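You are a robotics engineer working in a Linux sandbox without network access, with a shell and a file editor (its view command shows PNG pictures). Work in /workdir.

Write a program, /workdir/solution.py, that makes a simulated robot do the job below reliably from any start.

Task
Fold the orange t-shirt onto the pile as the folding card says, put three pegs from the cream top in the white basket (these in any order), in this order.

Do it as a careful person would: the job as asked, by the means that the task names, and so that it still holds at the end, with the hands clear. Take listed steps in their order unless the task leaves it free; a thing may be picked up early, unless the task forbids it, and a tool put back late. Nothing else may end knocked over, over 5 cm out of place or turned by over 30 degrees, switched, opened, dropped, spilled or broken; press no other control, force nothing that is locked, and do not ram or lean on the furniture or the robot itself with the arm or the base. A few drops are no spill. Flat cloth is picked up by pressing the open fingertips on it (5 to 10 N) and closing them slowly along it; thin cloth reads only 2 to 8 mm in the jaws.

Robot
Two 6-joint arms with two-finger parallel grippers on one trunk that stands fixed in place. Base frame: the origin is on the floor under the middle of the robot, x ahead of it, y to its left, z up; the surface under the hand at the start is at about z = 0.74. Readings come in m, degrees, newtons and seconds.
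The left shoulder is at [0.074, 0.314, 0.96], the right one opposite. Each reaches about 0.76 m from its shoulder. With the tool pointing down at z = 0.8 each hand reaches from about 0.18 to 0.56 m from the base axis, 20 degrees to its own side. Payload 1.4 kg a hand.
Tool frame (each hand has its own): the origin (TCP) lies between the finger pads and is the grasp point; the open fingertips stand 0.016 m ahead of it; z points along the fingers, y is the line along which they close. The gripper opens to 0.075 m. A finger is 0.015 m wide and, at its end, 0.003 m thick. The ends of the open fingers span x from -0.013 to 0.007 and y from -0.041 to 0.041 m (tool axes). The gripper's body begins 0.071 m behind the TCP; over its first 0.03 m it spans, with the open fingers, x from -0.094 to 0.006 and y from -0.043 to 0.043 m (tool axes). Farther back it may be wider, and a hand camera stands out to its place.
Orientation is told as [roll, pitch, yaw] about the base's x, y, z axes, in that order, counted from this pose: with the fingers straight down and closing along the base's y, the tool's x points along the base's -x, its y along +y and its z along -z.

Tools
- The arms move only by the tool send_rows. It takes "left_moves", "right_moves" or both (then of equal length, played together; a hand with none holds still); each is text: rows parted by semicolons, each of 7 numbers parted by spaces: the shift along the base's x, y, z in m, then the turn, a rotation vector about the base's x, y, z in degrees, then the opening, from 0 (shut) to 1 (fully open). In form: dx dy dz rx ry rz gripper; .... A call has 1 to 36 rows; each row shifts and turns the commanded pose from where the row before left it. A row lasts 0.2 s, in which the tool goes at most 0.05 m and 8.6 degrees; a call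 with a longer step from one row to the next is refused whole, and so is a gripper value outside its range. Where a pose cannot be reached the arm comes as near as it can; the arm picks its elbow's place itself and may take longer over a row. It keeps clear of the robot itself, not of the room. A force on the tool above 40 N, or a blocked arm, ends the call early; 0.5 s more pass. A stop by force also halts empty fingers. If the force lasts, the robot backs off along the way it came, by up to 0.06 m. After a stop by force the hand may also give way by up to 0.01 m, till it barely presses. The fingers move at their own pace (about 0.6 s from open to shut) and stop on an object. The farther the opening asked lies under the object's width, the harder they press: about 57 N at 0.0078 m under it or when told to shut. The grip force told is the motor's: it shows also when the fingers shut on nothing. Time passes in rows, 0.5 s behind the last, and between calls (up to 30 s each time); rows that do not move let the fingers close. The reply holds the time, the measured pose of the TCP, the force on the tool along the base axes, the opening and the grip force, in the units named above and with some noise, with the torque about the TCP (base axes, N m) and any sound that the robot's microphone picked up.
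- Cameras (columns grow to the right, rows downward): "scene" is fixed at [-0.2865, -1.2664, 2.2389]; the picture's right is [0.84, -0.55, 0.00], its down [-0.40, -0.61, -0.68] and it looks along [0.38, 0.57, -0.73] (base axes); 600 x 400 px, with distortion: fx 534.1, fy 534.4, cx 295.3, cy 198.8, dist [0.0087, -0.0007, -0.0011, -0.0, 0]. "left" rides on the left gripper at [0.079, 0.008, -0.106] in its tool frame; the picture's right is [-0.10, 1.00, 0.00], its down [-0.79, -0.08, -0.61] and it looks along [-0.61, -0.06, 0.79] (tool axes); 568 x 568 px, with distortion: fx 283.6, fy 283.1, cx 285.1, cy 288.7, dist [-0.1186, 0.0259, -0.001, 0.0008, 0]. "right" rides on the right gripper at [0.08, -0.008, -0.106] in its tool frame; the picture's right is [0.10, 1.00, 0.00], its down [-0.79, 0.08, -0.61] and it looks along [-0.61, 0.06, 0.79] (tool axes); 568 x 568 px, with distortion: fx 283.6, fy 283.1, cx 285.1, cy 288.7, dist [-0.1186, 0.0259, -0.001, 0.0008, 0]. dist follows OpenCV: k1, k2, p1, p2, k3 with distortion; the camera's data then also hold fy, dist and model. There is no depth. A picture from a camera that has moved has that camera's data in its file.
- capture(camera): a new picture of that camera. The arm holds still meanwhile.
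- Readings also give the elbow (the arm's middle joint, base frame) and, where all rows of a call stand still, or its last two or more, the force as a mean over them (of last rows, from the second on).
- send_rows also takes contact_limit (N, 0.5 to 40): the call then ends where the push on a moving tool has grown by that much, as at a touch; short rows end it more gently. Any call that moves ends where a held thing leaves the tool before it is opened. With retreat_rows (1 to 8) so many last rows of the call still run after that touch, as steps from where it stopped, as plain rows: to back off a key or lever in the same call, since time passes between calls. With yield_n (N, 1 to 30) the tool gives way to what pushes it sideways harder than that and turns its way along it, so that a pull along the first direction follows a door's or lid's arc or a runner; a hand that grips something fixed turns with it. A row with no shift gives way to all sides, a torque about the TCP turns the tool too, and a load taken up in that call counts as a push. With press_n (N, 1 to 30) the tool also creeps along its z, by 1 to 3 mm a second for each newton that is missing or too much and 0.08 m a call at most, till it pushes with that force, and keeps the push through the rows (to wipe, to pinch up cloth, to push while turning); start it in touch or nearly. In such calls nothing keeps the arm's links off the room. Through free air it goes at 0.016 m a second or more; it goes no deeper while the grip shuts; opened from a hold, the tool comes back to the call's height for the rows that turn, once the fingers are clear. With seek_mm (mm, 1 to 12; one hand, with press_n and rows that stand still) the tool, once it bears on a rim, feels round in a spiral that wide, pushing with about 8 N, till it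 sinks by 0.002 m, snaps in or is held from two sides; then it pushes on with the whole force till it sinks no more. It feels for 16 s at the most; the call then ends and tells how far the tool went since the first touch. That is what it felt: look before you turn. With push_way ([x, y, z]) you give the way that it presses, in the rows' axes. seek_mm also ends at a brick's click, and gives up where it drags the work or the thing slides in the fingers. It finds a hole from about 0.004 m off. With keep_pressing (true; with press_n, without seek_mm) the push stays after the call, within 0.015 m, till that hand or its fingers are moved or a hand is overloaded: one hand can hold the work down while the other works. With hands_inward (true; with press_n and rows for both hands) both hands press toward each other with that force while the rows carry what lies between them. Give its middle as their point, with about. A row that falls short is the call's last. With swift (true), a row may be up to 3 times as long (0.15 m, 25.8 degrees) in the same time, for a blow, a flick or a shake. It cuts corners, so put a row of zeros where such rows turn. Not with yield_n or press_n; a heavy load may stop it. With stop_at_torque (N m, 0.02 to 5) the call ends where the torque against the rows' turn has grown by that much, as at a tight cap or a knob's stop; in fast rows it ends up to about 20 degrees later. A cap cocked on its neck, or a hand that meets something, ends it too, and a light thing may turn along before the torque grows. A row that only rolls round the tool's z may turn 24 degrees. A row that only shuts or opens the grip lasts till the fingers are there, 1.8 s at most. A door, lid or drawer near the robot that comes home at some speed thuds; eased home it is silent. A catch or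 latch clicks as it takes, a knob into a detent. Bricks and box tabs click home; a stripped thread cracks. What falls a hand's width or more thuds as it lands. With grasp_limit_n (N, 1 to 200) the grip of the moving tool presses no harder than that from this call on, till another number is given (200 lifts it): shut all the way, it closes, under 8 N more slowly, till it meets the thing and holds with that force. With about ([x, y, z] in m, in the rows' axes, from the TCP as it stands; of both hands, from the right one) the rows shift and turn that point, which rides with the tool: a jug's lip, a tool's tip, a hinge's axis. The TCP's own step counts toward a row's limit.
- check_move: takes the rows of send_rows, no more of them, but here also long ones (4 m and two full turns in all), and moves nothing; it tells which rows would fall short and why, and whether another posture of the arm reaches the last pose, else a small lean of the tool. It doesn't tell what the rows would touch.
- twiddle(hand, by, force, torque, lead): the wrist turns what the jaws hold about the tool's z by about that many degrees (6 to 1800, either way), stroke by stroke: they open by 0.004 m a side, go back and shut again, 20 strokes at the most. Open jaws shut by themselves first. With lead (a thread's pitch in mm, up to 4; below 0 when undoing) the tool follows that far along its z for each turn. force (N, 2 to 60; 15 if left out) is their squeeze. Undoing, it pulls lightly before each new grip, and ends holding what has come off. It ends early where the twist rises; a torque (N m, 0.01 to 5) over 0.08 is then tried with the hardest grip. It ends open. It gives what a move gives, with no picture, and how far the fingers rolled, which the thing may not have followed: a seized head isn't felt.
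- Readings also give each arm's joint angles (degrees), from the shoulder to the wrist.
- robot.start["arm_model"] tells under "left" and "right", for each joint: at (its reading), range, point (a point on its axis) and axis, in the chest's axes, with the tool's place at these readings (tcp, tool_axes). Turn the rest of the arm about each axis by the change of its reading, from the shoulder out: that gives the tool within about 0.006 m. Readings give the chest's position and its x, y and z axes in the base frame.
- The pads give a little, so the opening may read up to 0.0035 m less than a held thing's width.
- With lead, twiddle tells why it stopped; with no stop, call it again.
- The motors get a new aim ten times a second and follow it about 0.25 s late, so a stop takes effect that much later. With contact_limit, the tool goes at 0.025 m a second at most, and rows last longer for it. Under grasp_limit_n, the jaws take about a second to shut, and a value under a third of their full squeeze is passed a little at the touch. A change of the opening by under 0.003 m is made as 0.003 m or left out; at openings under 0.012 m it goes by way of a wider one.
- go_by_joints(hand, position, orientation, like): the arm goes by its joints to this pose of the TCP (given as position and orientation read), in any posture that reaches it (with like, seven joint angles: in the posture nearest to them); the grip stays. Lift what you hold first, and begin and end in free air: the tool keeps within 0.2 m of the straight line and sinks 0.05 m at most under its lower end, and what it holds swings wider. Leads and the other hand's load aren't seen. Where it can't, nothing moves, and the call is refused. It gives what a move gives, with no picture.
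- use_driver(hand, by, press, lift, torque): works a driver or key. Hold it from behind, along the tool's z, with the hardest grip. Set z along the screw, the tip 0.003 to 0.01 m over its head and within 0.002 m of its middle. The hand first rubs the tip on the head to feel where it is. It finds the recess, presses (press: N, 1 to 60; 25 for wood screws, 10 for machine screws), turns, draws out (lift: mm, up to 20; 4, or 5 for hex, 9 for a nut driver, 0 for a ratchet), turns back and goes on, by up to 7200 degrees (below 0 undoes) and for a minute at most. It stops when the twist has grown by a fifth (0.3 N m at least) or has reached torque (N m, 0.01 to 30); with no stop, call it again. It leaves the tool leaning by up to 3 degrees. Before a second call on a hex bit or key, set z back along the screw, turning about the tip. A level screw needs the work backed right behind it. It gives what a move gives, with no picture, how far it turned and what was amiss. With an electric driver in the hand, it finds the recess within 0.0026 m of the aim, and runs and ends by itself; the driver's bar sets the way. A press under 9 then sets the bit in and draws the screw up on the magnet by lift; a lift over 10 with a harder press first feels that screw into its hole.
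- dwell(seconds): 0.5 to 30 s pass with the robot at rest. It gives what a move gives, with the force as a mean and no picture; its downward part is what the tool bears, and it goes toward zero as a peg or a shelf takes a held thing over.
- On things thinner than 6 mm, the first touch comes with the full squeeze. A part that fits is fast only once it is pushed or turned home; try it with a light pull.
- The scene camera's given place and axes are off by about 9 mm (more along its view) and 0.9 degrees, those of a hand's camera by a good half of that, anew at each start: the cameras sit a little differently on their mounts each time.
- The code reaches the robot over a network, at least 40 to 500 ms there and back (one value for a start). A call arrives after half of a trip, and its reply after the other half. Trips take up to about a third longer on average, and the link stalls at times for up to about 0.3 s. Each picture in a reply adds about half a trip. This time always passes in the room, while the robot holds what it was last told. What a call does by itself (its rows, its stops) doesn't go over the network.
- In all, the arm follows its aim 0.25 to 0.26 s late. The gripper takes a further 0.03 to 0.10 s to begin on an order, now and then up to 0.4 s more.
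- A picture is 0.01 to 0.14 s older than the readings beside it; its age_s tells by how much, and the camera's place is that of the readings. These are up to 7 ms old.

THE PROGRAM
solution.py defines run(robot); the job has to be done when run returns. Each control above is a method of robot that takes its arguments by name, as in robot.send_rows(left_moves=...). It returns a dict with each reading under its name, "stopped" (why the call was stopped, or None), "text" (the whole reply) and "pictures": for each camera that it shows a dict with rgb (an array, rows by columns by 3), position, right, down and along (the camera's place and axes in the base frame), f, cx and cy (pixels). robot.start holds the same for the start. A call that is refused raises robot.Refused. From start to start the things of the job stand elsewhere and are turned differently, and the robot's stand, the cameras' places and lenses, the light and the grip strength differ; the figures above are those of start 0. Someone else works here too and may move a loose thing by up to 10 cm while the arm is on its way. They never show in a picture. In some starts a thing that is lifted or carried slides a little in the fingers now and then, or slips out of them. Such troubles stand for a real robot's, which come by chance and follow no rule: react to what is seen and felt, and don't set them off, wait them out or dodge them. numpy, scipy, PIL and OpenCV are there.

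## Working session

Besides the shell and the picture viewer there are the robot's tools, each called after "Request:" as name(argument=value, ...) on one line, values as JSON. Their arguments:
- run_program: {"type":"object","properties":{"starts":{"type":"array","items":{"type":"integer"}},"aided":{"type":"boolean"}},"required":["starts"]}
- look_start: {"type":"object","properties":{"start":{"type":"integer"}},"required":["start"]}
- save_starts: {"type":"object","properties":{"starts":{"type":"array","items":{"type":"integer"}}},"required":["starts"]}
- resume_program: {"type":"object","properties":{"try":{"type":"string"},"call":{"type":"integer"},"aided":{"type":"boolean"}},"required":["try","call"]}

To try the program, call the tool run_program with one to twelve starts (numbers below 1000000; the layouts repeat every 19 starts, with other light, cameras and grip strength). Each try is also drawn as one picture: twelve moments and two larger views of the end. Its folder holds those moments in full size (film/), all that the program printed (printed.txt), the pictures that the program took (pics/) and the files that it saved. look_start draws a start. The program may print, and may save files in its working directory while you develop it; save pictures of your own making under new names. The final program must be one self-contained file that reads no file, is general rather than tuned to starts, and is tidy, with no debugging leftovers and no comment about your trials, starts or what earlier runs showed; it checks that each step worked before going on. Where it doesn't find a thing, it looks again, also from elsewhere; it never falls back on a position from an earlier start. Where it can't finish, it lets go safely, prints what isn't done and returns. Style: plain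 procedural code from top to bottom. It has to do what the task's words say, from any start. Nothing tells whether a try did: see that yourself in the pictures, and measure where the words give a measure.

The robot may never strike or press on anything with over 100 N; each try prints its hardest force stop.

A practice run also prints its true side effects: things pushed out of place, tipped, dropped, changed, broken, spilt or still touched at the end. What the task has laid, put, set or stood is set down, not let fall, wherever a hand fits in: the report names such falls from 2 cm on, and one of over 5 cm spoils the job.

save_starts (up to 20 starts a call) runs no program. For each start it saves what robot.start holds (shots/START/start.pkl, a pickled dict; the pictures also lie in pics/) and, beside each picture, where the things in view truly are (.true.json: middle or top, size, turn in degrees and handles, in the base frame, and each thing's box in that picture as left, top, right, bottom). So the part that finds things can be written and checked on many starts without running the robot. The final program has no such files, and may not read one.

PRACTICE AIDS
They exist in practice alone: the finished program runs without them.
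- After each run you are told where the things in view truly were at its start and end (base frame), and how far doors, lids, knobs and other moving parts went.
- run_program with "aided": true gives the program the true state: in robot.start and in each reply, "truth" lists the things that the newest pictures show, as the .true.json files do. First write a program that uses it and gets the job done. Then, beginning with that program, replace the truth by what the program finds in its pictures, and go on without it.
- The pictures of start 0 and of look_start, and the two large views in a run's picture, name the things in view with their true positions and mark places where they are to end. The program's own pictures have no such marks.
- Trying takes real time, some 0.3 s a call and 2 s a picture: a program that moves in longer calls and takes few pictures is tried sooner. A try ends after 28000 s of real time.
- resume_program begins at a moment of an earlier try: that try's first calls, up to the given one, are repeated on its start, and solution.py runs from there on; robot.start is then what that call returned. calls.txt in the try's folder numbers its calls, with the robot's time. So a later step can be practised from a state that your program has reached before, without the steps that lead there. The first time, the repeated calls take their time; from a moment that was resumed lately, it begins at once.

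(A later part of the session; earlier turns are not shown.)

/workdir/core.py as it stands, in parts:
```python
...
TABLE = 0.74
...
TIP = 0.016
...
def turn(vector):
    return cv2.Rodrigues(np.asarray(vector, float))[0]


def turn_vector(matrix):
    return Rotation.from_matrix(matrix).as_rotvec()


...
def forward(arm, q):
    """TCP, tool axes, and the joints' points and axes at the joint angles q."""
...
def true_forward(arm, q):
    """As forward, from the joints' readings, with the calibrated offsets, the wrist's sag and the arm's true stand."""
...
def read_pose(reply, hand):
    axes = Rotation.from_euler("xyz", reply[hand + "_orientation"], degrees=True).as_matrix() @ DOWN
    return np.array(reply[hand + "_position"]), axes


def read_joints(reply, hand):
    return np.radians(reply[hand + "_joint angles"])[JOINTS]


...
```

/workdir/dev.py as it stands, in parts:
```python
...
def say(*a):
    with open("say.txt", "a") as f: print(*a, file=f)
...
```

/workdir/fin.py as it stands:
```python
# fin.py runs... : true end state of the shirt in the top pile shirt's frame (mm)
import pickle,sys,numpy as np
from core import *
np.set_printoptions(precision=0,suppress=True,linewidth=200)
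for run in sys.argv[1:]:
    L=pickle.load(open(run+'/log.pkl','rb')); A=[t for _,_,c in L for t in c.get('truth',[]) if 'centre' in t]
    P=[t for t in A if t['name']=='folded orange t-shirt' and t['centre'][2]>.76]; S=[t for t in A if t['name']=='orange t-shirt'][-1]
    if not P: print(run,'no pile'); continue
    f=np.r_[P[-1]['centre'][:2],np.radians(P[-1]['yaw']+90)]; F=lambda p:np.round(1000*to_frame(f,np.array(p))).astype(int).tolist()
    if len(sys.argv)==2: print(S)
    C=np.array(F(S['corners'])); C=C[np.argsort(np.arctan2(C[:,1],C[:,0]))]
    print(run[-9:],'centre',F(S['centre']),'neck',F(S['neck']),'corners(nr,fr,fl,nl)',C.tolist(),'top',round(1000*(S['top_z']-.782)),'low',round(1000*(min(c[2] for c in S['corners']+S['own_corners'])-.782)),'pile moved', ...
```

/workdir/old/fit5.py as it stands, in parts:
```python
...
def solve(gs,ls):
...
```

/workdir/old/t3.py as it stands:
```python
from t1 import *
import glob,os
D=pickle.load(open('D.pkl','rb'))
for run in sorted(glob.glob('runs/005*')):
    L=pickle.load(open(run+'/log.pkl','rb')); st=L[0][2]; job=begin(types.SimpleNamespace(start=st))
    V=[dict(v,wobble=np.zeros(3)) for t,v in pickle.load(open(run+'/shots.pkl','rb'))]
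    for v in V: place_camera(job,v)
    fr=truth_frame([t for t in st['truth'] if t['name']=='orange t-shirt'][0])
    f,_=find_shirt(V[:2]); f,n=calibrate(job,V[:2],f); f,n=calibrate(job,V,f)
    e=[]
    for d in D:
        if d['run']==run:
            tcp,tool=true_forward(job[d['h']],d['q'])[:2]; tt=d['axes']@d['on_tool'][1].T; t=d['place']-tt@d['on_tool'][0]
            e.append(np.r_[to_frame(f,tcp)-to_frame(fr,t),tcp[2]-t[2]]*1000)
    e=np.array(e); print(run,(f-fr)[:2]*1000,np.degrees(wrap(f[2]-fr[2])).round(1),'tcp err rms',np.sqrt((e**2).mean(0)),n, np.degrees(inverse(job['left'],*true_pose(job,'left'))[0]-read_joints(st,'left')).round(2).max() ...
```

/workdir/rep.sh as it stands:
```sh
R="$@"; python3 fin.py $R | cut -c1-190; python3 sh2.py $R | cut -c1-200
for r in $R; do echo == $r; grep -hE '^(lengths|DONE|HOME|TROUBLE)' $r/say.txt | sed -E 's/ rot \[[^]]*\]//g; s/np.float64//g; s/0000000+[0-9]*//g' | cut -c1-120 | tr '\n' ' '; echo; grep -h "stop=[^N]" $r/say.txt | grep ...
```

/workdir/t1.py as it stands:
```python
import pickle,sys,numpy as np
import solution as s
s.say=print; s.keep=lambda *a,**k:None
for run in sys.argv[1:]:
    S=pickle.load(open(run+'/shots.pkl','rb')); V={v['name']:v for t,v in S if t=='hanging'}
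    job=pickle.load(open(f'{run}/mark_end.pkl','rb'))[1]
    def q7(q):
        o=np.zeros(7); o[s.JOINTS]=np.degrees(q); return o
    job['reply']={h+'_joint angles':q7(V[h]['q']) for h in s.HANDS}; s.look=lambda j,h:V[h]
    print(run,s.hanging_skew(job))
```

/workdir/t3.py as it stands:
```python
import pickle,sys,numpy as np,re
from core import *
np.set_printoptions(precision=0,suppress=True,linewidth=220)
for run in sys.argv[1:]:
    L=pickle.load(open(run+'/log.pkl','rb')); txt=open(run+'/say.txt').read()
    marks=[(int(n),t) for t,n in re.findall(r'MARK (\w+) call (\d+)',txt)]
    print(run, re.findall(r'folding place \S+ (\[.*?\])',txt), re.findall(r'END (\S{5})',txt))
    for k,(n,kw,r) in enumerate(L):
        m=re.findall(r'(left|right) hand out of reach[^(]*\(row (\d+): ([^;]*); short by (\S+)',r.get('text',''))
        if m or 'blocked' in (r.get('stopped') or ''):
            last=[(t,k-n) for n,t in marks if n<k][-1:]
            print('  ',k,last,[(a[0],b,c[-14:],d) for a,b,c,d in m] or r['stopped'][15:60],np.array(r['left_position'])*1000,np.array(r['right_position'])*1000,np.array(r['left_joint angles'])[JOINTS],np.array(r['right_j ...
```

```bash
cd /workdir && cat > ph.py <<'E'
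import pickle,sys,numpy as np,re
from core import *
import core
np.set_printoptions(precision=1,suppress=True,linewidth=220)
for run in sys.argv[1:]:
    try: n1,state,_=pickle.load(open(run+'/mark_home.pkl','rb'))
    except Exception: continue
    L=pickle.load(open(run+'/log.pkl','rb')); txt=open(run+'/say.txt').read()
    print(run)
    lines=txt.split('\n')
    for i,l in enumerate(lines):
        if l.startswith('push ['):
            ks=[]
            for m in lines[i+1:i+14]:
                g=re.match(r'\s+#(\d+) send',m)
                if g: ks.append(int(g[1]))
                if m.startswith('PILE'): break
            out=[]
            for k in ks[:6]:
                r=L[k][2]; tcp,ax=true_forward(state['right'],read_joints(r,'right'))[:2]; tip=tcp+TIP*ax[:,2]
                low=max(0.011 * ax[2, 0], -0.007 * ax[2, 0])
                out.append(f"{np.linalg.norm(tip[:2]-state['right']['base']):.2f}:{1000*(tip[2]-TABLE):.0f}({r['right_force'][2]:.0f}){'!' if r['stopped'] else ''}")
            print('  ',l[5:22],'lean',round(float(np.arccos(-ax[2,2])),2),'low',round(low*1000,1),*out)
E
python3 ph.py runs/029_* runs/030_*; grep -h "stop=[^N]" runs/030_start77/say.txt | grep -v "as much as was asked" | cut -c1-250
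```

```text
runs/029_start118
   [ 0.1188 -0.0714] lean 0.21 low 2.2 0.49:131(1) 0.49:38(1) 0.44:10(-2) 0.41:26(1) 0.40:27(5) 0.43:122(-0)
   [0.0785 0.0028] [ lean 0.21 low 2.2 0.44:129(-0) 0.44:41(1) 0.40:19(-1) 0.38:17(-1) 0.37:18(-0) 0.40:124(-1)
   [ 0.0936 -0.0842] lean 0.22 low 2.2 0.42:128(-1) 0.42:38(1) 0.39:18(-1) 0.38:16(-2) 0.38:16(-2) 0.40:126(-1)
runs/029_start151
   [ 0.1302 -0.1898] lean 0.29 low 3.2 0.43:105(-0) 0.43:15(2) 0.42:10(-2) 0.42:11(-2) 0.42:17(-2) 0.42:101(-1)
   [ 0.1296 -0.0979] lean 0.3 low 3.3 0.41:105(2) 0.41:14(2) 0.40:11(-1) 0.40:19(4) 0.41:24(7) 0.41:104(-2)
   [0.1285 0.094 ] [ lean 0.3 low 3.3 0.37:98(-0) 0.37:14(2) 0.38:12(1) 0.38:12(-2) 0.40:17(-2) 0.39:102(-1)
runs/029_start78
   [ 0.1229 -0.1534] lean 0.3 low 3.2 0.38:106(2) 0.37:14(1) 0.38:12(-2) 0.40:19(1) 0.42:24(3) 0.41:105(-1)
   [ 0.1229 -0.1097] lean 0.31 low 3.3 0.40:100(-1) 0.39:15(1) 0.41:20(0) 0.43:25(8) 0.46:24(7) 0.45:107(-1)
   [ 0.1183 -0.2493] lean 0.69 low 4.4 0.46:103(1) 0.46:23(7) 0.48:23(18) 0.53:26(13) 0.57:29(11) 0.54:102(-1)
runs/029_start89
   [0.117 0.072] [[0 lean 0.3 low 3.2 0.42:107(0) 0.41:18(2) 0.40:9(-1) 0.38:19(1) 0.37:22(2) 0.38:105(-2)
   [ 0.1204 -0.1134] lean 0.29 low 3.2 0.40:106(2) 0.40:16(2) 0.40:11(-2) 0.41:14(-2) 0.42:19(3) 0.42:104(-2)
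   [ 0.1232 -0.1861] lean 0.32 low 3.5 0.42:107(2) 0.42:16(1) 0.43:14(-1) 0.45:25(6) 0.48:26(4) 0.47:107(-2)
runs/029_start90
   [0.1261 0.1931] [ lean 0.31 low 3.3 0.40:105(2) 0.40:17(2) 0.39:10(-1) 0.37:13(-2) 0.36:22(2) 0.36:105(-1)
   [0.1275 0.032 ] [ lean 0.31 low 3.4 0.38:99(-1) 0.38:15(2) 0.39:17(-1) 0.41:19(-1) 0.44:20(6) 0.42:104(-2)
   [ 0.1223 -0.174 ] lean 0.32 low 3.5 0.45:107(2) 0.45:15(2) 0.47:21(1) 0.51:25(4) 0.56:26(4) 0.54:105(-1)
runs/029_start91
   [0.1259 0.0204] [ lean 0.29 low 3.2 0.39:106(2) 0.39:17(1) 0.38:9(-2) 0.36:12(-2) 0.36:16(-1) 0.36:101(-2)
   [0.1231 0.0461] [ lean 0.3 low 3.2 0.35:99(-1) 0.35:13(1) 0.35:12(-2) 0.36:13(-2) 0.37:21(2) 0.37:101(-1)
   [0.1179 0.1187] [ lean 0.66 low 4.3 0.34:96(0) 0.34:9(2) 0.36:16(3) 0.39:18(6) 0.41:20(-0)! 0.41:15(5)
runs/030_start100
   [ 0.1156 -0.2491] lean 0.28 low 3.1 0.42:106(2) 0.41:13(1) 0.42:7(-2) 0.44:20(3) 0.46:23(7) 0.46:103(-2)
   [ 0.1184 -0.2496] lean 0.28 low 3.1 0.46:108(1) 0.46:18(2) 0.46:6(-2) 0.48:15(3) 0.49:9(1) 0.49:102(-2)
   [0.0984 0.2091] [ lean 0.28 low 3.0 0.41:105(2) 0.41:16(1) 0.41:7(-3) 0.39:7(-2) 0.40:6(-2) 0.40:104(-2)
runs/030_start77
   [ 0.1344 -0.1466] lean 0.29 low 3.2 0.44:111(0) 0.43:22(0) 0.42:5(0)! 0.43:8(-2) 0.42:5(-2) 0.41:5(-2)
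   [ 0.1326 -0.2069] lean 0.3 low 3.2 0.43:104(2) 0.42:14(2) 0.42:6(-2) 0.43:4(0) 0.45:13(1) 0.45:100(-2)
   [ 0.1214 -0.2052] lean 0.3 low 3.3 0.44:103(1) 0.44:12(1) 0.44:6(-2) 0.47:17(3) 0.49:10(1) 0.48:99(-1)
runs/030_start83
   [ 0.137  -0.1858] lean 0.3 low 3.2 0.38:95(-1) 0.37:10(2) 0.39:13(3) 0.43:14(3) 0.46:15(2) 0.45:98(-2)
   [ 0.1274 -0.03  ] lean 0.66 low 4.3 0.42:93(-1) 0.42:10(2) 0.44:16(2) 0.47:21(3) 0.51:24(5) 0.49:100(-1)
runs/030_start85
   [0.1176 0.0311] [ lean 0.27 low 3.0 0.42:108(0) 0.42:18(1) 0.41:7(-1) 0.38:6(-1) 0.37:5(-2) 0.38:103(-2)
   [0.1207 0.0939] [ lean 0.28 low 3.0 0.38:108(1) 0.38:19(1) 0.37:8(-2) 0.35:5(-2) 0.34:7(-2) 0.34:103(-2)
   [0.1247 0.1378] [ lean 0.29 low 3.1 0.34:104(-1) 0.34:17(2) 0.34:8(-2) 0.34:9(-1) 0.35:8(-2) 0.35:107(-2)
   [0.128  0.0219] [ lean 0.68 low 4.4 0.37:103(0) 0.37:15(1) 0.38:16(0) 0.40:16(5) 0.44:19(3) 0.42:108(-2)
runs/030_start88
   [ 0.1299 -0.052 ] lean 0.29 low 3.1 0.43:104(-1) 0.43:13(1) 0.42:7(-2) 0.41:5(-1) 0.40:6(-2) 0.41:101(-1)
   [ 0.1278 -0.1394] lean 0.29 low 3.1 0.42:104(2) 0.42:13(1) 0.42:7(-2) 0.43:6(-3) 0.44:11(0) 0.44:100(-2)
   [ 0.1234 -0.1464] lean 0.29 low 3.2 0.43:105(2) 0.43:13(1) 0.44:12(-1) 0.46:17(2) 0.48:15(2) 0.48:101(-2)
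  #140 send_rows [] t=280.6 wall=1939 stop=stopped in row 2 (right hand): the force on the tool passed its limit at 40 N (the readings are from after the stop); the commanded pose is now the measured one | r [0.4298, -0.0749, 0.7621] F[-2.2, -3.2, 0.
```

```bash
cd /workdir && cat ctop.py | head -40; python3 - <<'E'
import pickle,numpy as np
np.set_printoptions(precision=4,suppress=True,linewidth=200)
L=pickle.load(open('runs/030_start83/log.pkl','rb'))
n=pickle.load(open('runs/030_start83/mark_patted.pkl','rb'))[0]
for k,(a,b,r) in enumerate(L):
    if k>=n and r.get('truth') and k<n+40:
        print(k,[(t['name'][:6],np.round(t['centre'],3).tolist(),t.get('yaw')) for t in r['truth'] if 'shirt' in t['name'] and 'centre' in t])
E
```

```text
# ctop.py out cols cell tags runs... : top view centred on the truth of the shirt, for each single view with the tag (tag[:cam[:idx]])
import sys,pickle,os
from core import *
out,nc,cell=sys.argv[1],int(sys.argv[2]),float(sys.argv[3]);T=[]; H=float(os.environ.get('H',.16))
for run in sys.argv[5:]:
    S=pickle.load(open(run+'/shots.pkl','rb'))
    for sp in sys.argv[4].split(','):
        tag,cam,i=(sp.split(':')+['',''])[:3]
        V=[v for t,v in S if t==tag and v['name']!='scene' and (not cam or v['name']==cam)]
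        if len(V)<=max(int(i or 0),0): T.append(np.zeros((len(np.arange(-H,H,cell)),)*2+(3,),np.uint8)); continue
        v=V[int(i or 0)]; Z=.80 if tag in('done','patted','home') else .78 if tag in('pile','drawn') else .755
        m={'patted':'done','packet':'half'}.get(tag,tag)
        try:
            _,_,ex=pickle.load(open(f'{run}/mark_{m}.pkl','rb'))
            f=ex['pile'] if 'pile' in ex else ex['shirt']
        except FileNotFoundError: f=np.array([.4,0,0])
        G=grid(f,(-H,H),(-H,H),cell); im=np.ascontiguousarray(sample(v,v['rgb'],G,Z)[::-1,::-1])
        n=im.shape[0]; cv2.rectangle(im,(int(n/2-.0945/cell),int(n/2-.1145/cell)),(int(n/2+.0945/cell),int(n/2+.1145/cell)),(0,255,255),1)
        cv2.putText(im,run.split('start')[-1]+' '+tag,(3,13),0,0.45,(0,255,255),1); T.append(im)
while len(T)%nc: T.append(T[0]*0)
cv2.imwrite(out,np.vstack([np.hstack(T[i:i+nc]) for i in range(0,len(T),nc)])[:,:,::-1])
121 [('orange', [0.469, -0.333, 0.792], None), ('folded', [0.461, -0.329, 0.771], -61.0), ('folded', [0.463, -0.34, 0.75], -65.0)]
122 [('orange', [0.469, -0.333, 0.792], None), ('folded', [0.461, -0.329, 0.771], -61.0), ('folded', [0.463, -0.34, 0.75], -65.0)]
123 [('orange', [0.469, -0.333, 0.792], None), ('folded', [0.461, -0.329, 0.771], -61.0), ('folded', [0.463, -0.34, 0.75], -65.0)]
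124 [('orange', [0.469, -0.333, 0.792], None), ('folded', [0.461, -0.329, 0.771], -61.0), ('folded', [0.463, -0.34, 0.75], -65.0)]
125 [('orange', [0.469, -0.333, 0.792], None), ('folded', [0.461, -0.329, 0.771], -61.0), ('folded', [0.463, -0.34, 0.75], -65.0)]
126 [('orange', [0.469, -0.339, 0.792], None), ('folded', [0.461, -0.335, 0.771], -63.0), ('folded', [0.464, -0.343, 0.75], -65.0)]
127 [('orange', [0.497, -0.399, 0.792], None), ('folded', [0.489, -0.393, 0.771], -68.0), ('folded', [0.492, -0.397, 0.75], -70.0)]
128 [('orange', [0.52, -0.465, 0.792], None), ('folded', [0.512, -0.455, 0.771], -74.0), ('folded', [0.515, -0.454, 0.75], -76.0)]
129 [('orange', [0.52, -0.465, 0.792], None), ('folded', [0.512, -0.455, 0.771], -74.0), ('folded', [0.515, -0.454, 0.75], -76.0)]
130 [('orange', [0.52, -0.465, 0.792], None), ('folded', [0.512, -0.455, 0.771], -74.0), ('folded', [0.515, -0.454, 0.75], -76.0)]
131 [('orange', [0.52, -0.465, 0.792], None), ('folded', [0.512, -0.455, 0.771], -74.0), ('folded', [0.515, -0.454, 0.75], -76.0)]
132 [('orange', [0.52, -0.465, 0.792], None), ('folded', [0.512, -0.455, 0.771], -74.0), ('folded', [0.515, -0.454, 0.75], -76.0)]
133 [('orange', [0.52, -0.465, 0.792], None), ('folded', [0.512, -0.455, 0.771], -74.0), ('folded', [0.515, -0.454, 0.75], -76.0)]
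134 [('orange', [0.52, -0.478, 0.791], None), ('folded', [0.515, -0.461, 0.75], -77.0), ('folded', [0.512, -0.467, 0.771], -76.0)]
135 [('orange', [0.542, -0.534, 0.791], None), ('folded', [0.535, -0.512, 0.75], -77.0), ('folded', [0.533, -0.522, 0.771], -76.0)]
136 [('orange', [0.566, -0.596, 0.791], None), ('folded', [0.556, -0.567, 0.75], -76.0), ('folded', [0.556, -0.58, 0.771], -77.0)]
137 [('orange', [0.566, -0.597, 0.791], None), ('folded', [0.556, -0.58, 0.771], -77.0), ('folded', [0.556, -0.568, 0.75], -76.0)]
138 [('orange', [0.566, -0.597, 0.791], None), ('folded', [0.556, -0.58, 0.771], -77.0), ('folded', [0.556, -0.568, 0.75], -76.0)]
139 [('orange', [0.566, -0.597, 0.791], None), ('folded', [0.556, -0.58, 0.771], -77.0), ('folded', [0.556, -0.568, 0.75], -76.0)]
140 [('orange', [0.566, -0.597, 0.791], None), ('folded', [0.556, -0.58, 0.771], -77.0), ('folded', [0.556, -0.568, 0.75], -76.0)]
141 [('orange', [0.566, -0.597, 0.791], None), ('folded', [0.556, -0.58, 0.771], -77.0), ('folded', [0.556, -0.568, 0.75], -76.0)]
142 [('orange', [0.566, -0.597, 0.791], None), ('folded', [0.556, -0.58, 0.771], -77.0), ('folded', [0.556, -0.568, 0.75], -76.0)]
143 [('orange', [0.566, -0.597, 0.791], None), ('folded', [0.556, -0.58, 0.771], -77.0), ('folded', [0.556, -0.568, 0.75], -76.0)]
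144 [('orange', [0.566, -0.597, 0.791], None), ('folded', [0.556, -0.58, 0.771], -77.0), ('folded', [0.556, -0.568, 0.75], -76.0)]
145 [('orange', [0.566, -0.597, 0.791], None), ('folded', [0.556, -0.58, 0.771], -77.0), ('folded', [0.556, -0.568, 0.75], -76.0)]
146 [('orange', [0.566, -0.597, 0.791], None), ('folded', [0.556, -0.58, 0.771], -77.0), ('folded', [0.556, -0.568, 0.75], -76.0)]
147 [('orange', [0.566, -0.597, 0.791], None), ('folded', [0.556, -0.58, 0.771], -77.0), ('folded', [0.556, -0.568, 0.75], -76.0)]
148 [('orange', [0.566, -0.597, 0.791], None), ('folded', [0.556, -0.58, 0.771], -77.0), ('folded', [0.556, -0.568, 0.75], -76.0)]
149 [('orange', [0.566, -0.597, 0.791], None), ('folded', [0.556, -0.58, 0.771], -77.0), ('folded', [0.556, -0.568, 0.75], -76.0)]
150 [('orange', [0.566, -0.597, 0.791], None), ('folded', [0.556, -0.58, 0.771], -77.0), ('folded', [0.556, -0.568, 0.75], -76.0)]
151 [('orange', [0.566, -0.597, 0.791], None), ('folded', [0.556, -0.58, 0.771], -77.0), ('folded', [0.556, -0.568, 0.75], -76.0)]
152 [('orange', [0.566, -0.597, 0.791], None), ('folded', [0.556, -0.58, 0.771], -77.0), ('folded', [0.556, -0.568, 0.75], -76.0)]
153 [('orange', [0.566, -0.597, 0.791], None), ('folded', [0.556, -0.58, 0.771], -77.0), ('folded', [0.556, -0.568, 0.75], -76.0)]
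154 [('orange', [0.566, -0.597, 0.791], None), ('folded', [0.556, -0.58, 0.771], -77.0), ('folded', [0.556, -0.568, 0.75], -76.0)]
155 [('orange', [0.566, -0.597, 0.791], None), ('folded', [0.556, -0.58, 0.771], -77.0), ('folded', [0.556, -0.568, 0.75], -76.0)]
156 [('orange', [0.566, -0.597, 0.791], None), ('folded', [0.556, -0.58, 0.771], -77.0), ('folded', [0.556, -0.568, 0.75], -76.0)]
157 [('orange', [0.566, -0.597, 0.791], None), ('folded', [0.556, -0.58, 0.771], -77.0), ('folded', [0.556, -0.568, 0.75], -76.0)]
158 [('orange', [0.566, -0.597, 0.791], None), ('folded', [0.556, -0.58, 0.771], -77.0), ('folded', [0.556, -0.568, 0.75], -76.0)]
159 [('orange', [0.566, -0.597, 0.791], None), ('folded', [0.556, -0.58, 0.771], -77.0), ('folded', [0.556, -0.568, 0.75], -76.0)]
160 [('orange', [0.566, -0.597, 0.791], None), ('folded', [0.556, -0.58, 0.771], -77.0), ('folded', [0.556, -0.568, 0.75], -76.0)]
```

```bash
cd /workdir && for r in runs/026_* runs/029_* runs/030_*; do a=$(grep -h '^SQUARE' $r/say.txt | sed -E 's/.*true //; s/ pile.*//'); b=$(grep -h '^HOME' $r/say.txt | sed -E 's/.*\] \(\[/([/'); c=$(grep -h '^BOTH' $r/say.txt); echo $r $a '->' $b $c; done; python3 fin.py runs/029_* runs/030_* | cut -c1-200
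```

```text
runs/026_start25 ([-3.0, -6.0], -60, -61, 'top', 29) -> ([-3.0, -6.0], -74, -67, 'top', 28) BOTH [ 2.8894 0.426 36.6046]
runs/026_start30 ([-6.0, -3.0], 17, 10, 'top', 30) -> ([-6.0, -4.0], 14, 6, 'top', 30) BOTH [-1.8451 -3.7052 11.6688]
runs/026_start46 ([-6.0, -0.0], -19, -14, 'top', 38) -> ([-6.0, 0.0], -14, -11, 'top', 38) BOTH [ 3.6925 -0.209 44.7017]
runs/026_start53 ([-14.0, -17.0], 167, 180, 'top', 46) -> ([-14.0, -23.0], 175, 157, 'top', 46) BOTH [ 0.1156 5.8359 52.9842]
runs/026_start70 ([2.0, -1.0], -104, -170, 'top', 34) -> ([1.0, -4.0], -129, -187, 'top', 34) BOTH [-2.2689 -4.3703 45.1412]
runs/026_start71 ([19.0, -1.0], -128, -110, 'top', 32) -> ([21.0, -8.0], -97, -104, 'top', 34) BOTH [-1.6825 -2.4363 54.0553]
runs/029_start118 ([27.0, 20.0], -231, -161, 'top', 45) -> ([29.0, 15.0], -172, -130, 'top', 42) BOTH [ -0.0704 1.6823 -52.6365]
runs/029_start151 ([-7.0, -1.0], 60, 40, 'top', 28) -> ([-6.0, -5.0], 73, 53, 'top', 28) BOTH [ 2.6772 2.1545 39.7624]
runs/029_start78 ([0.0, 1.0], 19, -67, 'top', 28) -> ([1.0, -16.0], 5, -82, 'top', 28) BOTH [ 1.6572 -2.5691 26.6748]
runs/029_start89 ([2.0, 2.0], -2, -46, 'top', 28) -> ([3.0, -9.0], -21, -72, 'top', 28) BOTH [-1.4063 -3.7038 32.1709]
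runs/029_start90 ([-7.0, -0.0], 72, 50, 'top', 39) -> ([-8.0, -12.0], 56, 40, 'top', 38) BOTH [-2.2771 -1.4431 47.0673]
runs/029_start91 ([-11.0, -8.0], 51, 81, 'top', 28) -> ([-11.0, -12.0], 59, 76, 'top', 29) BOTH [-0.5948 4.1383 43.5869]
runs/030_start100 ([-5.0, -10.0], -54, 38, 'top', 32) -> ([-4.0, -12.0], -49, 37, 'top', 31) BOTH [ 3.6361 2.9013 -8.102 ]
runs/030_start77 ([3.0, -8.0], 54, 91, 'top', 35) -> ([2.0, -9.0], 60, 109, 'top', 35) BOTH [ 0.7976 -1.5189 19.9335]
runs/030_start83 ([5.0, -7.0], 34, 3, 'top', 26) -> ([6.0, -19.0], 47, 4, 'top', 26) BOTH [ 4.7688 2.0312 17.0837]
runs/030_start85 ([-7.0, 1.0], -62, -101, 'top', 32) -> ([-7.0, -6.0], -45, -89, 'top', 35) BOTH [ 0.1766 5.9065 -54.5148]
runs/030_start86 ->
runs/030_start88 ([-3.0, -5.0], 58, 30, 'top', 29) -> ([-3.0, -7.0], 54, 28, 'top', 29) BOTH [-0.4246 -3.1603 42.7562]
_start118 centre [29, 15] neck [109, 11] corners(nr,fr,fl,nl) [[-72, -60], [119, -82], [137, 72], [-49, 115]] top 42 low -24 pile moved [-1.  2.] -5.0
_start151 centre [-6, -5] neck [92, -1] corners(nr,fr,fl,nl) [[-97, -91], [107, -74], [103, 90], [-106, 76]] top 28 low 5 pile moved [-9.  1.] -2.0
9_start78 centre [1, -16] neck [106, -29] corners(nr,fr,fl,nl) [[-99, -106], [107, -104], [94, 80], [-84, 80]] top 28 low 1 pile moved [22. -3.] -6.0
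9_start89 centre [3, -9] neck [96, -14] corners(nr,fr,fl,nl) [[-99, -95], [115, -92], [119, 69], [-87, 81]] top 28 low -5 pile moved [0. 7.] -4.0
9_start90 centre [-8, -12] neck [87, -3] corners(nr,fr,fl,nl) [[-93, -110], [112, -81], [92, 67], [-100, 74]] top 38 low 1 pile moved [ 5. 11.] -11.0
9_start91 centre [-11, -12] neck [87, 2] corners(nr,fr,fl,nl) [[-99, -112], [108, -98], [97, 87], [-114, 76]] top 29 low -1 pile moved [7. 0.] 1.0
_start100 centre [-4, -12] neck [91, -19] corners(nr,fr,fl,nl) [[-90, -101], [88, -119], [109, 81], [-97, 83]] top 31 low -4 pile moved [-22.  -1.] -22.0
0_start77 centre [2, -9] neck [91, -12] corners(nr,fr,fl,nl) [[-75, -98], [119, -84], [112, 86], [-94, 77]] top 35 low 1 pile moved [0. 4.] 0.0
0_start83 centre [6, -19] neck [101, -10] corners(nr,fr,fl,nl) [[-89, -112], [119, -92], [121, 77], [-90, 76]] top 26 low -15 pile moved [0. 3.] 3.0
0_start85 centre [-7, -6] neck [92, -2] corners(nr,fr,fl,nl) [[-102, -98], [105, -107], [111, 82], [-86, 91]] top 35 low 3 pile moved [-8. -1.] 4.0
0_start86 centre [228, 420] neck [427, 421] corners(nr,fr,fl,nl) [[398, 329], [410, 521], [24, 544], [0, 360]] top 2 low -40 pile moved [0. 0.] 0.0
0_start88 centre [-3, -7] neck [94, -5] corners(nr,fr,fl,nl) [[-94, -105], [112, -85], [107, 85], [-99, 82]] top 29 low 4 pile moved [3. 2.] 1.0
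```

```bash
cd /workdir && cat > ph2.py <<'E'
import pickle,sys,numpy as np,re
from core import *
np.set_printoptions(precision=1,suppress=True,linewidth=220)
def ik(arm,p,R,q):
    q=q.copy()
    for _ in range(12):
        t,A,pts,dirs=forward(arm,q)
        J=np.vstack([np.cross(dirs,t-pts).T,dirs.T]); e=np.r_[p-t,turn_vector(R@A.T)]
        q+=np.linalg.solve(J.T@J+1e-6*np.eye(6),J.T@e)
    return q
for run in sys.argv[1:]:
    try: n1,state,_=pickle.load(open(run+'/mark_home.pkl','rb'))
    except Exception: continue
    L=pickle.load(open(run+'/log.pkl','rb')); txt=open(run+'/say.txt').read(); lines=txt.split('\n'); want=set()
    for i,l in enumerate(lines):
        if l.startswith('push ['):
            ks=[]
            for m in lines[i+1:i+14]:
                g=re.match(r'\s+#(\d+) send',m)
                if g: ks.append(int(g[1]))
                if m.startswith('PILE'): break
            want|=set(ks[1:5])
    arm=state['right']; p,R=read_pose(L[0][2],'right'); print(run)
    for k,(n,kw,r) in enumerate(L):
        if n!='send_rows': continue
        rows=[np.array(x.split(),float) for x in kw.get('right_moves','').split(';') if x.strip()]
        prev=(p,R)
        for w in rows:
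            prev=(p,R); p=p+w[:3]; R=turn(np.radians(w[3:6]))@R
        if r['stopped']: p,R=read_pose(r,'right'); continue
        if k in want:
            qm=read_joints(r,'right'); qc=ik(arm,p,R,qm); qp=ik(arm,*prev,qm); tcp,ax=true_forward(arm,qm)[:2]; tip=tcp+TIP*ax[:,2]
            print('  ',k,f"{np.linalg.norm(tip[:2]-arm['base']):.2f} z{1000*(tip[2]-TABLE):.0f}",'meas-cmd',np.degrees(qm-qc),'last step',np.degrees(qc-qp))
E
python3 ph2.py runs/030_start100 runs/030_start83 runs/030_start85
```

```text
runs/030_start100
   147 0.41 z13 meas-cmd [ -710.7   933.9 -1755.9   540.6  -642.8 -2520.1] last step [ -407.5  3885.7 -8277.8 12310.4  -134.2 -5321.8]
   148 0.42 z7 meas-cmd [ -2692.3   7934.6 -26500.6   6419.     873.3 -14705.8] last step [ 3317.1 -7159.  17423.4  2042.8  -639.8 14879.9]
   149 0.44 z20 meas-cmd [  330.1  -369.8  3945.3 -7557.4    -4.1  4324.4] last step [ -764.1   895.  -1461.8  8535.8   532.6  2608.5]
   150 0.46 z23 meas-cmd [-1343.7  2438.4 -4891.7 15194.    771.5 -2749.8] last step [  1655.   -1508.4   4060.7 -14290.8  -1521.2   3033.5]
   155 0.46 z18 meas-cmd [ 1114.7  1115.7 -2502.4   226.2   641.8  1025.7] last step [ -2254.4   -776.4   3687.8 -10285.3  -1023.8  -5979.8]
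   156 0.46 z6 meas-cmd [-1426.1  2473.6  1261.5 -4658.2  2248.7  1683.6] last step [  4611.8  -2011.6   4677.   11077.1  -2277.2 -10418.5]
   157 0.48 z15 meas-cmd [  -94.3   578.1   -94.7 -3473.3   347.2  -784.5] last step [  1820.    9131.8 -21910.   17260.7  -3131.2   1332.6]
   158 0.49 z9 meas-cmd [ 6002.1 -2137.7  1149.2   323.4 -7003.1 -3481.9] last step [-5513.4  4800.4 -6854.7  3115.7  7776.8  2555.3]
   163 0.41 z16 meas-cmd [-2465.    613.6   808.  -3443.7  1632.3 -1698.6] last step [ 2590.4  -791.9    63.6  1538.1 -1822.2   229.7]
   164 0.41 z7 meas-cmd [   669.1   3227.4    708.9  10422.7  -1099.4 -12275.9] last step [12675.6  3722.1 -6071.2 -1767.5  3168.9 -3510.8]
   165 0.39 z7 meas-cmd [ -693.2  1016.1 -3135.5   988.5  -110.4 -1540.9] last step [ 1915.9 -6870.5  3312.  34808.7 -3159.8 13113.2]
   166 0.40 z6 meas-cmd [ 20126.    -747.8  -6018.5 -11304.7  16835.8  19336.9] last step [-20065.2  -5903.5  12780.9  12001.5 -16819.4 -19987. ]
runs/030_start83
   125 0.37 z10 meas-cmd [-0.4 -0.8 -0.   0.7 -0.7  0.1] last step [ 0.   3.4  0.7 -4.1  0.   0.1]
   126 0.39 z13 meas-cmd [ 0.2 -0.9  0.7 -0.1 -0.3  1.1] last step [-5.1 -0.3  0.8 -3.  -0.3 -5.6]
   127 0.43 z14 meas-cmd [ 0.2 -1.1  0.9 -1.1 -0.2  0.9] last step [-2.5  1.1 -2.2  0.7 -0.1 -1.2]
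   128 0.46 z15 meas-cmd [ 0.3 -1.4  1.3 -1.3 -0.2  0.8] last step [-2.2  1.5 -2.8  1.1 -0.1 -0.9]
   133 0.42 z10 meas-cmd [-0.4 -0.7 -0.6  1.5 -0.9 -0.3] last step [ 0.   3.1  0.9 -4.   0.   0. ]
   134 0.44 z16 meas-cmd [ 0.2 -1.1  0.5  0.9  0.3  1.5] last step [-4.5  0.8 -1.2 -4.  -1.6 -6.6]
   135 0.47 z21 meas-cmd [ 1.  -1.8 -0.1  1.9  0.6  1.1] last step [-1.9  1.  -1.8 -0.3 -0.5 -2. ]
   136 0.51 z24 meas-cmd [ 1.3 -2.8  0.   0.6  0.7  1. ] last step [-1.7  1.4 -2.7  0.9 -0.5 -1.6]
runs/030_start85
   141 0.42 z18 meas-cmd [  -61.4 -3601.3  6198.4 -2621.1    65.7 -1030.3] last step [ 3866.5  2138.1 -4042.7 23520.4 -3208.1 22058.2]
   142 0.41 z7 meas-cmd [ -179.4 -6234.9  3086.8  5752.8  -848.1 -1729.4] last step [1119.5   83.  1860.7 3939.8  255.6 6344.1]
   143 0.38 z6 meas-cmd [ 2287.2 -2716.1  5892.  -4191.6 -1578.6 -2370. ] last step [-6220.2  7442.3 -3314.4 -3269.1 -3478.6  4258.2]
   144 0.37 z5 meas-cmd [    38.   -5287.1   5208.8 -13769.5    164.2  14766.5] last step [ -4904.9   6179.1  -7547.6  22547.8   1228.5 -22716. ]
   149 0.38 z19 meas-cmd [   -6.1   398.8   542.2 -1482.1 -1254.9   139.5] last step [ 457.3 -256.4 -683.6  880.6 -612.   376.6]
   150 0.37 z8 meas-cmd [ 245.8   52.3 -825.9 1628.5  212.2 -197.9] last step [ 15490.5   2416.1    900.  -15920.8   1557.8   2197.1]
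   151 0.35 z5 meas-cmd [18107.1  3606.8  3870.3  5035.3 -9046.  12282.9] last step [-17026.6   4905.4 -21278.3   5110.4  10046.3 -11985.9]
   152 0.34 z7 meas-cmd [ 431.6 1409.7  168.  5116.  -124.6 3876.7] last step [ 1016.8   -22.9 -5983.5   233.5   701.1 -2144.3]
   157 0.34 z17 meas-cmd [-3774.1 -2494.7   144.9  2057.4  2265.8  1774.7] last step [  3975.   14978.  -25430.7   9016.2  -1014.5  -3500.1]
   158 0.34 z8 meas-cmd [  401.7 -2370.8  5753.4 -3393.1   943.1  2314.9] last step [ -9652.7    713.9 -10357.7   4857.3 -10336.8  -6870.4]
   159 0.34 z9 meas-cmd [ 1989.5  2145.3 -2452.9  1972.2 -1208.6  1638. ] last step [ 2848.5 -3897.3  6124.4 15346.1  4993.1 20268.7]
   160 0.35 z8 meas-cmd [-1729.5  -814.9  -156.   -729.8 -1721.4   367.4] last step [ 1780.1  1563.5 -1352.5  2490.6  2221.1   140.1]
   165 0.37 z15 meas-cmd [  -82.6  1783.3 -1297.3  -893.6    28.3  1452.7] last step [  4940.8   -931.1  -2332.  -16893.5  -2573.7  12516.6]
   166 0.38 z16 meas-cmd [  739.3 -2131.8  5613.3 -6120.5  1689.5 -2417.5] last step [  3962.4   7239.9 -15873.8  11964.1   1742.    4497.7]
   167 0.40 z16 meas-cmd [  5926.5  -5308.1   6579.4   5959.7  -7123.6 -14596.8] last step [-5360.   2092.5 -3918.6 -4253.8  6196.9 13335.3]
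   168 0.44 z19 meas-cmd [ -745.1  3865.8 -6680.3  -788.4  -225.3 -5182.4] last step [ 1883.3     0.6  5665.3  4178.    659.1 21165.8]
```

```bash
cd /workdir && python3 t3.py runs/030_start100; awk '/^ROUND/{f=1} f' runs/030_start100/say.txt | sed -E 's/ rot \[[^]]*\]//g; s/np.float64//g' | cut -c1-260 | head -40; ls runs/030_start100 runs/030_start100/film
```

```text
runs/030_start100 ['[ 0.2412 -0.1008  0.15  ]'] ['0.063', '0.063']
   68 [('far', 6)] [('l', '3', ' the other arm', '0.018')] [304. -64. 834.] [498. -67. 858.] [46. 39. 90. 39. 73. 37.] [ 28.  43.  74.  41.  88. -14.]
   69 [('far', 7)] [('l', '1', ' the other arm', '0.026'), ('r', '1', ' the other arm', '0.006')] [303. -63. 835.] [497. -68. 858.] [46. 39. 90. 39. 73. 37.] [ 29.  43.  74.  42.  88. -13.]
   70 [('far', 8)] [('l', '1', ' the other arm', '0.025')] [303. -63. 835.] [495. -69. 857.] [46. 39. 90. 39. 73. 37.] [ 29.  43.  74.  42.  89. -13.]
   73 [('turned', 1)] [('r', '1', ' the other arm', '0.019')] [304. -56. 837.] [494. -69. 857.] [47. 37. 91. 38. 74. 30.] [ 29.  43.  74.  42.  89. -13.]
   74 [('turned', 2)] [('r', '2', ' the other arm', '0.005')] [299. -52. 828.] [468. -83. 845.] [47. 37. 93. 36. 74. 27.] [ 29.  38.  86.  37.  87. -19.]
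   75 [('turned', 3)] [('r', '1', ' the other arm', '0.011')] [296. -51. 829.] [467. -82. 846.] [48. 35. 96. 34. 74. 23.] [ 29.  36.  88.  35.  86. -20.]
   179 [('home', 10)] 12 (left hand): the arm was blocked; the comm [417. 427. 846.] [ 283. -443. 1003.] [-26.  15. 124.  12.  69. -27.] [-28.   6.  93.  80.  90. -28.]
   180 [('home', 11)] 3 (left hand): the arm was blocked; the comma [416. 425. 847.] [ 283. -444. 1003.] [-25.  16. 121.  16.  70. -27.] [-28.   6.  93.  80.  90. -28.]
ROUND 0 [0.744  0.244  1.5708] 0.682053 [array([0.4486, 0.4395, 2.8212]), array([0.4516, 0.1464, 0.9839]), array([ 0.2444, -0.6057, -2.9769])] 3
  #178 send_rows [] t=340.4 wall=2198 stop=None | l [0.2649, 0.2136, 0.9965] F[3.3, 0.2, 0.3] w0.0749 0.0 | r [0.2835, -0.4428, 1.0031] F[2.0, -2.8, 1.7] w0.0749 0.0
peg grasp left [0.4486 0.4395 2.8212] 0.352897931329047
  #179 send_rows [] t=343.8 wall=2202 stop=stopped in row 12 (left hand): the arm was blocked; the commanded pose is now the measured one | l [0.4172, 0.4273, 0.846] F[-1.6, -0.4, -1.3] w0.0418 0.0
peg grasp left [0.4486 0.4395 2.8212] 0.9252553761106515
  #180 send_rows [] t=345.7 wall=2205 stop=stopped in row 3 (left hand): the arm was blocked; the commanded pose is now the measured one | l [0.4157, 0.4254, 0.8471] F[2.3, 1.0, 0.3] w0.0418 0.0
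peg grasp left [0.4486 0.4395 2.8212] 1.3075115503469295
  #181 send_rows [] t=349.2 wall=2210 stop=None | l [0.4278, 0.4339, 0.8489] F[-3.3, -1.6, 0.2] w0.0418 0.1
peg seen [0.4539 0.4396 2.8107] [  5.3256   0.0869 -10.4329]
peg grasp left [0.4539 0.4396 2.8107] 1.3267085066181346
  #183 send_rows [] t=352.9 wall=2218 stop=None | l [0.4271, 0.4341, 0.8176] F[0.5, 0.3, 1.9] w0.0418 0.0
  #184 send_rows [] t=354.0 wall=2219 stop=None | l [0.4235, 0.4331, 0.7777] F[-0.1, -0.2, 1.3] w0.0418 0.0
peg seen [0.4594 0.4415 2.8392] [ 5.5016  1.8495 28.4453]
  #186 send_rows [] t=355.1 wall=2222 stop=None | l [0.4312, 0.4362, 0.7676] F[-3.6, -0.7, 1.6] w0.0418 0.0
  #187 send_rows [] t=356.0 wall=2223 stop=None | l [0.4388, 0.4379, 0.7663] F[-3.7, -0.9, 1.2] w0.0418 0.1
  #188 send_rows ['contact_limit'] t=358.7 wall=2226 stop=stopped in row 10 (left hand): the force on the tool changed by as much as was asked; the commanded pose now lies on the row's line, as far along as the tool got | l [0.4418, 0.4389, 0.7498] F[-1.0, -0.
felt False [5.1035 2.5864 6.249 ]
  #189 send_rows ['grasp_limit_n'] t=360.5 wall=2228 stop=None | l [0.4418, 0.4392, 0.7498] F[0.3, 0.4, -0.3] w0.0127 29.3
peg held 0.0127 29.3 l [-0.4  0.2 -0.3]
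  #190 send_rows [] t=362.2 wall=2231 stop=None | l [0.448, 0.4424, 0.85] F[-0.3, 0.1, -1.2] w0.0127 30.0
resting left 0.41331231491500303 (array([0.72  , 0.244 , 0.7541]), 'drop', 7, 'tilt', 25, 'lean', 49, 'yaw', -5)
  #191 send_rows [] t=370.7 wall=2249 stop=None | l [0.6967, 0.2534, 0.85] F[-8.3, -0.3, -0.5] w0.0127 29.5
basket seen [0.776  0.244  1.5708] 0.33181205 [32.  0.  0.]
resting left 0.8678352133124546 (array([0.728 , 0.28  , 0.7672]), 'drop', 20, 'tilt', 25, 'lean', 49, 'yaw', -2)
  #193 send_rows [] t=377.9 wall=2266 stop=None | l [0.7065, 0.2939, 0.8509] F[-7.2, -0.1, -0.2] w0.0127 29.4
basket seen [0.784  0.252  1.3963] 0.4418869 [   8.        8.     -174.5329]
  #195 send_rows [] t=379.6 wall=2272 stop=None | l [0.7144, 0.2933, 0.8064] F[-8.8, 0.5, 4.5] w0.0127 29.4
  #196 send_rows [] t=380.5 wall=2273 stop=None | l [0.7195, 0.2929, 0.8026] F[-1.2, 2.3, 6.4] w0.0125 28.8
  #197 send_rows ['contact_limit'] t=383.1 wall=2278 stop=None | l [0.7248, 0.2926, 0.7686] F[-3.6, 0.0, 5.2] w0.0074 0.1
felt True [16.754   2.3208 13.1948]
  #198 send_rows [] t=384.6 wall=2280 stop=None | l [0.7206, 0.2876, 0.7592] F[-6.4, -0.1, 3.7] w0.03 0.1
set down [13.2058 -2.5915  3.7622]
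  #199 send_rows [] t=386.3 wall=2282 stop=None | l [0.7139, 0.2892, 0.8491] F[-0.8, 0.3, -1.6] w0.0298 0.0
peg grasp left [0.4516 0.1464 0.9839] 2.331468351712829e-16
  #200 send_rows [] t=389.8 wall=2286 stop=None | l [0.4278, 0.1538, 0.8477] F[4.7, -2.7, -0.7] w0.0418 0.1
peg seen [0.4517 0.1474 0.9775] [ 0.1675  1.0034 -6.4027]
peg grasp left [0.4517 0.1474 0.9775] 2.331468351712829e-16
  #202 send_rows [] t=391.4 wall=2290 stop=None | l [0.4268, 0.1563, 0.8212] F[1.0, -1.4, 0.9] w0.0418 0.0
  #203 send_rows [] t=392.5 wall=2291 stop=None | l [0.4269, 0.1553, 0.7825] F[0.4, 0.1, 1.3] w0.0418 0.1
peg seen [0.4527 0.1457 0.9641] [  1.0216  -1.6883 -13.4337]
runs/030_start100:
calls.txt
film
film.png
log.pkl
mark_done.pkl
mark_drawn.pkl
mark_end.pkl
mark_far.pkl
mark_half.pkl
mark_home.pkl
mark_near.pkl
mark_patted.pkl
mark_round0.pkl
mark_round1.pkl
mark_slid.pkl
mark_survey.pkl
mark_turned.pkl
pics
printed.txt
say.txt
shots.pkl
solution.py

runs/030_start100/film:
00_0s.png
01_18s.png
02_45s.png
03_70s.png
04_96s.png
05_125s.png
06_168s.png
07_212s.png
08_274s.png
09_340s.png
10_422s.png
11_523s.png
```

```bash
cd /workdir && cat runs/030_start100/printed.txt | cut -c1-300 | tail -20; python3 - <<'E'
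import pickle,numpy as np
from core import *
np.set_printoptions(precision=3,suppress=True,linewidth=200)
L=pickle.load(open('runs/030_start100/log.pkl','rb')); n,st,_=pickle.load(open('runs/030_start100/mark_home.pkl','rb'))
for k in (178,179,180,181,183,184,188):
    r=L[k][2]; q=read_joints(r,'left'); tcp,ax,pts,d=true_forward(st['left'],q)
    print(k,np.degrees(q).round(),'tcp',tcp,'elbow',pts[2],'wristpitch',pts[3],'wrist',pts[5],'moment',r['left_moment'])
    if k in(179,180): print(L[k][1]['left_moves'][-330:]); print(r['text'][:400])
S=pickle.load(open('runs/030_start100/shots.pkl','rb'))
V=[v for t,v in S if t=='peg'][:2]+[v for t,v in S if t=='pegs' and v['name']=='left'][:2]
cv2.imwrite('v/a.png',np.hstack([cv2.resize(v['rgb'],(450,450)) for v in V])[:,:,::-1])
E
```

```text
178 [ 17.   2. 100.  82.  86.  14.] tcp [0.279 0.203 1.   ] elbow [0.08  0.283 1.228] wristpitch [0.318 0.203 1.241] wrist [0.32  0.204 1.132] moment [0.05, -0.05, -0.05]
179 [-26.  15. 124.  12.  69. -27.] tcp [0.428 0.43  0.862] elbow [0.132 0.331 1.219] wristpitch [0.323 0.42  1.081] wrist [0.382 0.436 0.992] moment [0.05, -0.08, -0.03]
 0.08523 -4.32129 0.02567 0.56000; 0.01074 0.02515 -0.01168 0.62728 -4.35797 0.02659 0.56000; 0.00807 0.02646 -0.01047 1.17044 -4.33982 0.04253 0.56000; 0.00525 0.02743 -0.00919 1.70864 -4.26746 0.07303 0.56000; 0.00233 0.02805 -0.00786 2.23601 -4.14228 0.11754 0.56000; 0.00017 -0.00033 -0.00004 -0.00077 0.00418 -0.00541 0.56000
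t: 343.8
left_position: [0.4172, 0.4273, 0.846]
left_orientation: [-4.0, -35.6, -5.1]
left_force: [-1.6, -0.4, -1.3]
left_moment: [0.05, -0.08, -0.03]
left_width: 0.0418
left_gripper_force: 0.0
left_joint angles: [-25.8, 14.8, 0.0, 123.9, 11.7, 68.9, -26.6]
left_elbow: [0.139, 0.338, 1.2151]
right_position: [0.2833, -0.4431, 1.0029]
right_orientation: [-0.5, -0.8, -0.3]
right_force: [0.2, -0.1, -0
180 [-25.  16. 121.  16.  70. -27.] tcp [0.427 0.429 0.862] elbow [0.136 0.332 1.218] wristpitch [0.332 0.421 1.086] wrist [0.387 0.436 0.995] moment [-0.02, 0.09, 0.0]
00125 0.79280 3.28839 -2.53920 0.56000; 0.00269 0.00203 0.00125 0.70156 3.28026 -2.68145 0.56000; 0.00201 0.00163 0.00124 0.60103 3.27094 -2.81554 0.56000; 0.00134 0.00125 0.00122 0.49171 3.26096 -2.94077 0.56000; 0.00071 0.00091 0.00179 0.37414 3.25079 -3.05650 0.56000; 0.00016 -0.00004 -0.00015 0.00915 -0.03595 0.04094 0.56000
t: 345.7
left_position: [0.4157, 0.4254, 0.8471]
left_orientation: [-4.6, -32.8, -5.4]
left_force: [2.3, 1.0, 0.3]
left_moment: [-0.02, 0.09, 0.0]
left_width: 0.0418
left_gripper_force: 0.0
left_joint angles: [-25.3, 15.8, 0.0, 121.1, 16.3, 69.9, -27.1]
left_elbow: [0.143, 0.3389, 1.214]
right_position: [0.2831, -0.4436, 1.0027]
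right_orientation: [-0.5, -0.8, -0.4]
right_force: [-0.3, -0.5, -0.5]
181 [-22.  20. 113.  23.  81. -14.] tcp [0.441 0.437 0.865] elbow [0.156 0.335 1.212] wristpitch [0.364 0.416 1.096] wrist [0.415 0.432 1.   ] moment [0.0, -0.07, -0.03]
183 [-22.  25. 114.  18.  81. -15.] tcp [0.441 0.437 0.832] elbow [0.173 0.341 1.204] wristpitch [0.369 0.418 1.065] wrist [0.418 0.434 0.969] moment [0.01, 0.06, 0.07]
184 [-22.  30. 117.  11.  81. -15.] tcp [0.438 0.437 0.792] elbow [0.194 0.35  1.193] wristpitch [0.369 0.419 1.025] wrist [0.417 0.434 0.928] moment [0.0, 0.07, 0.04]
188 [-22.  36. 115.   5.  81. -14.] tcp [0.457 0.443 0.765] elbow [0.217 0.358 1.177] wristpitch [0.381 0.423 0.996] wrist [0.431 0.439 0.9  ] moment [0.15, -0.06, 0.04]
```

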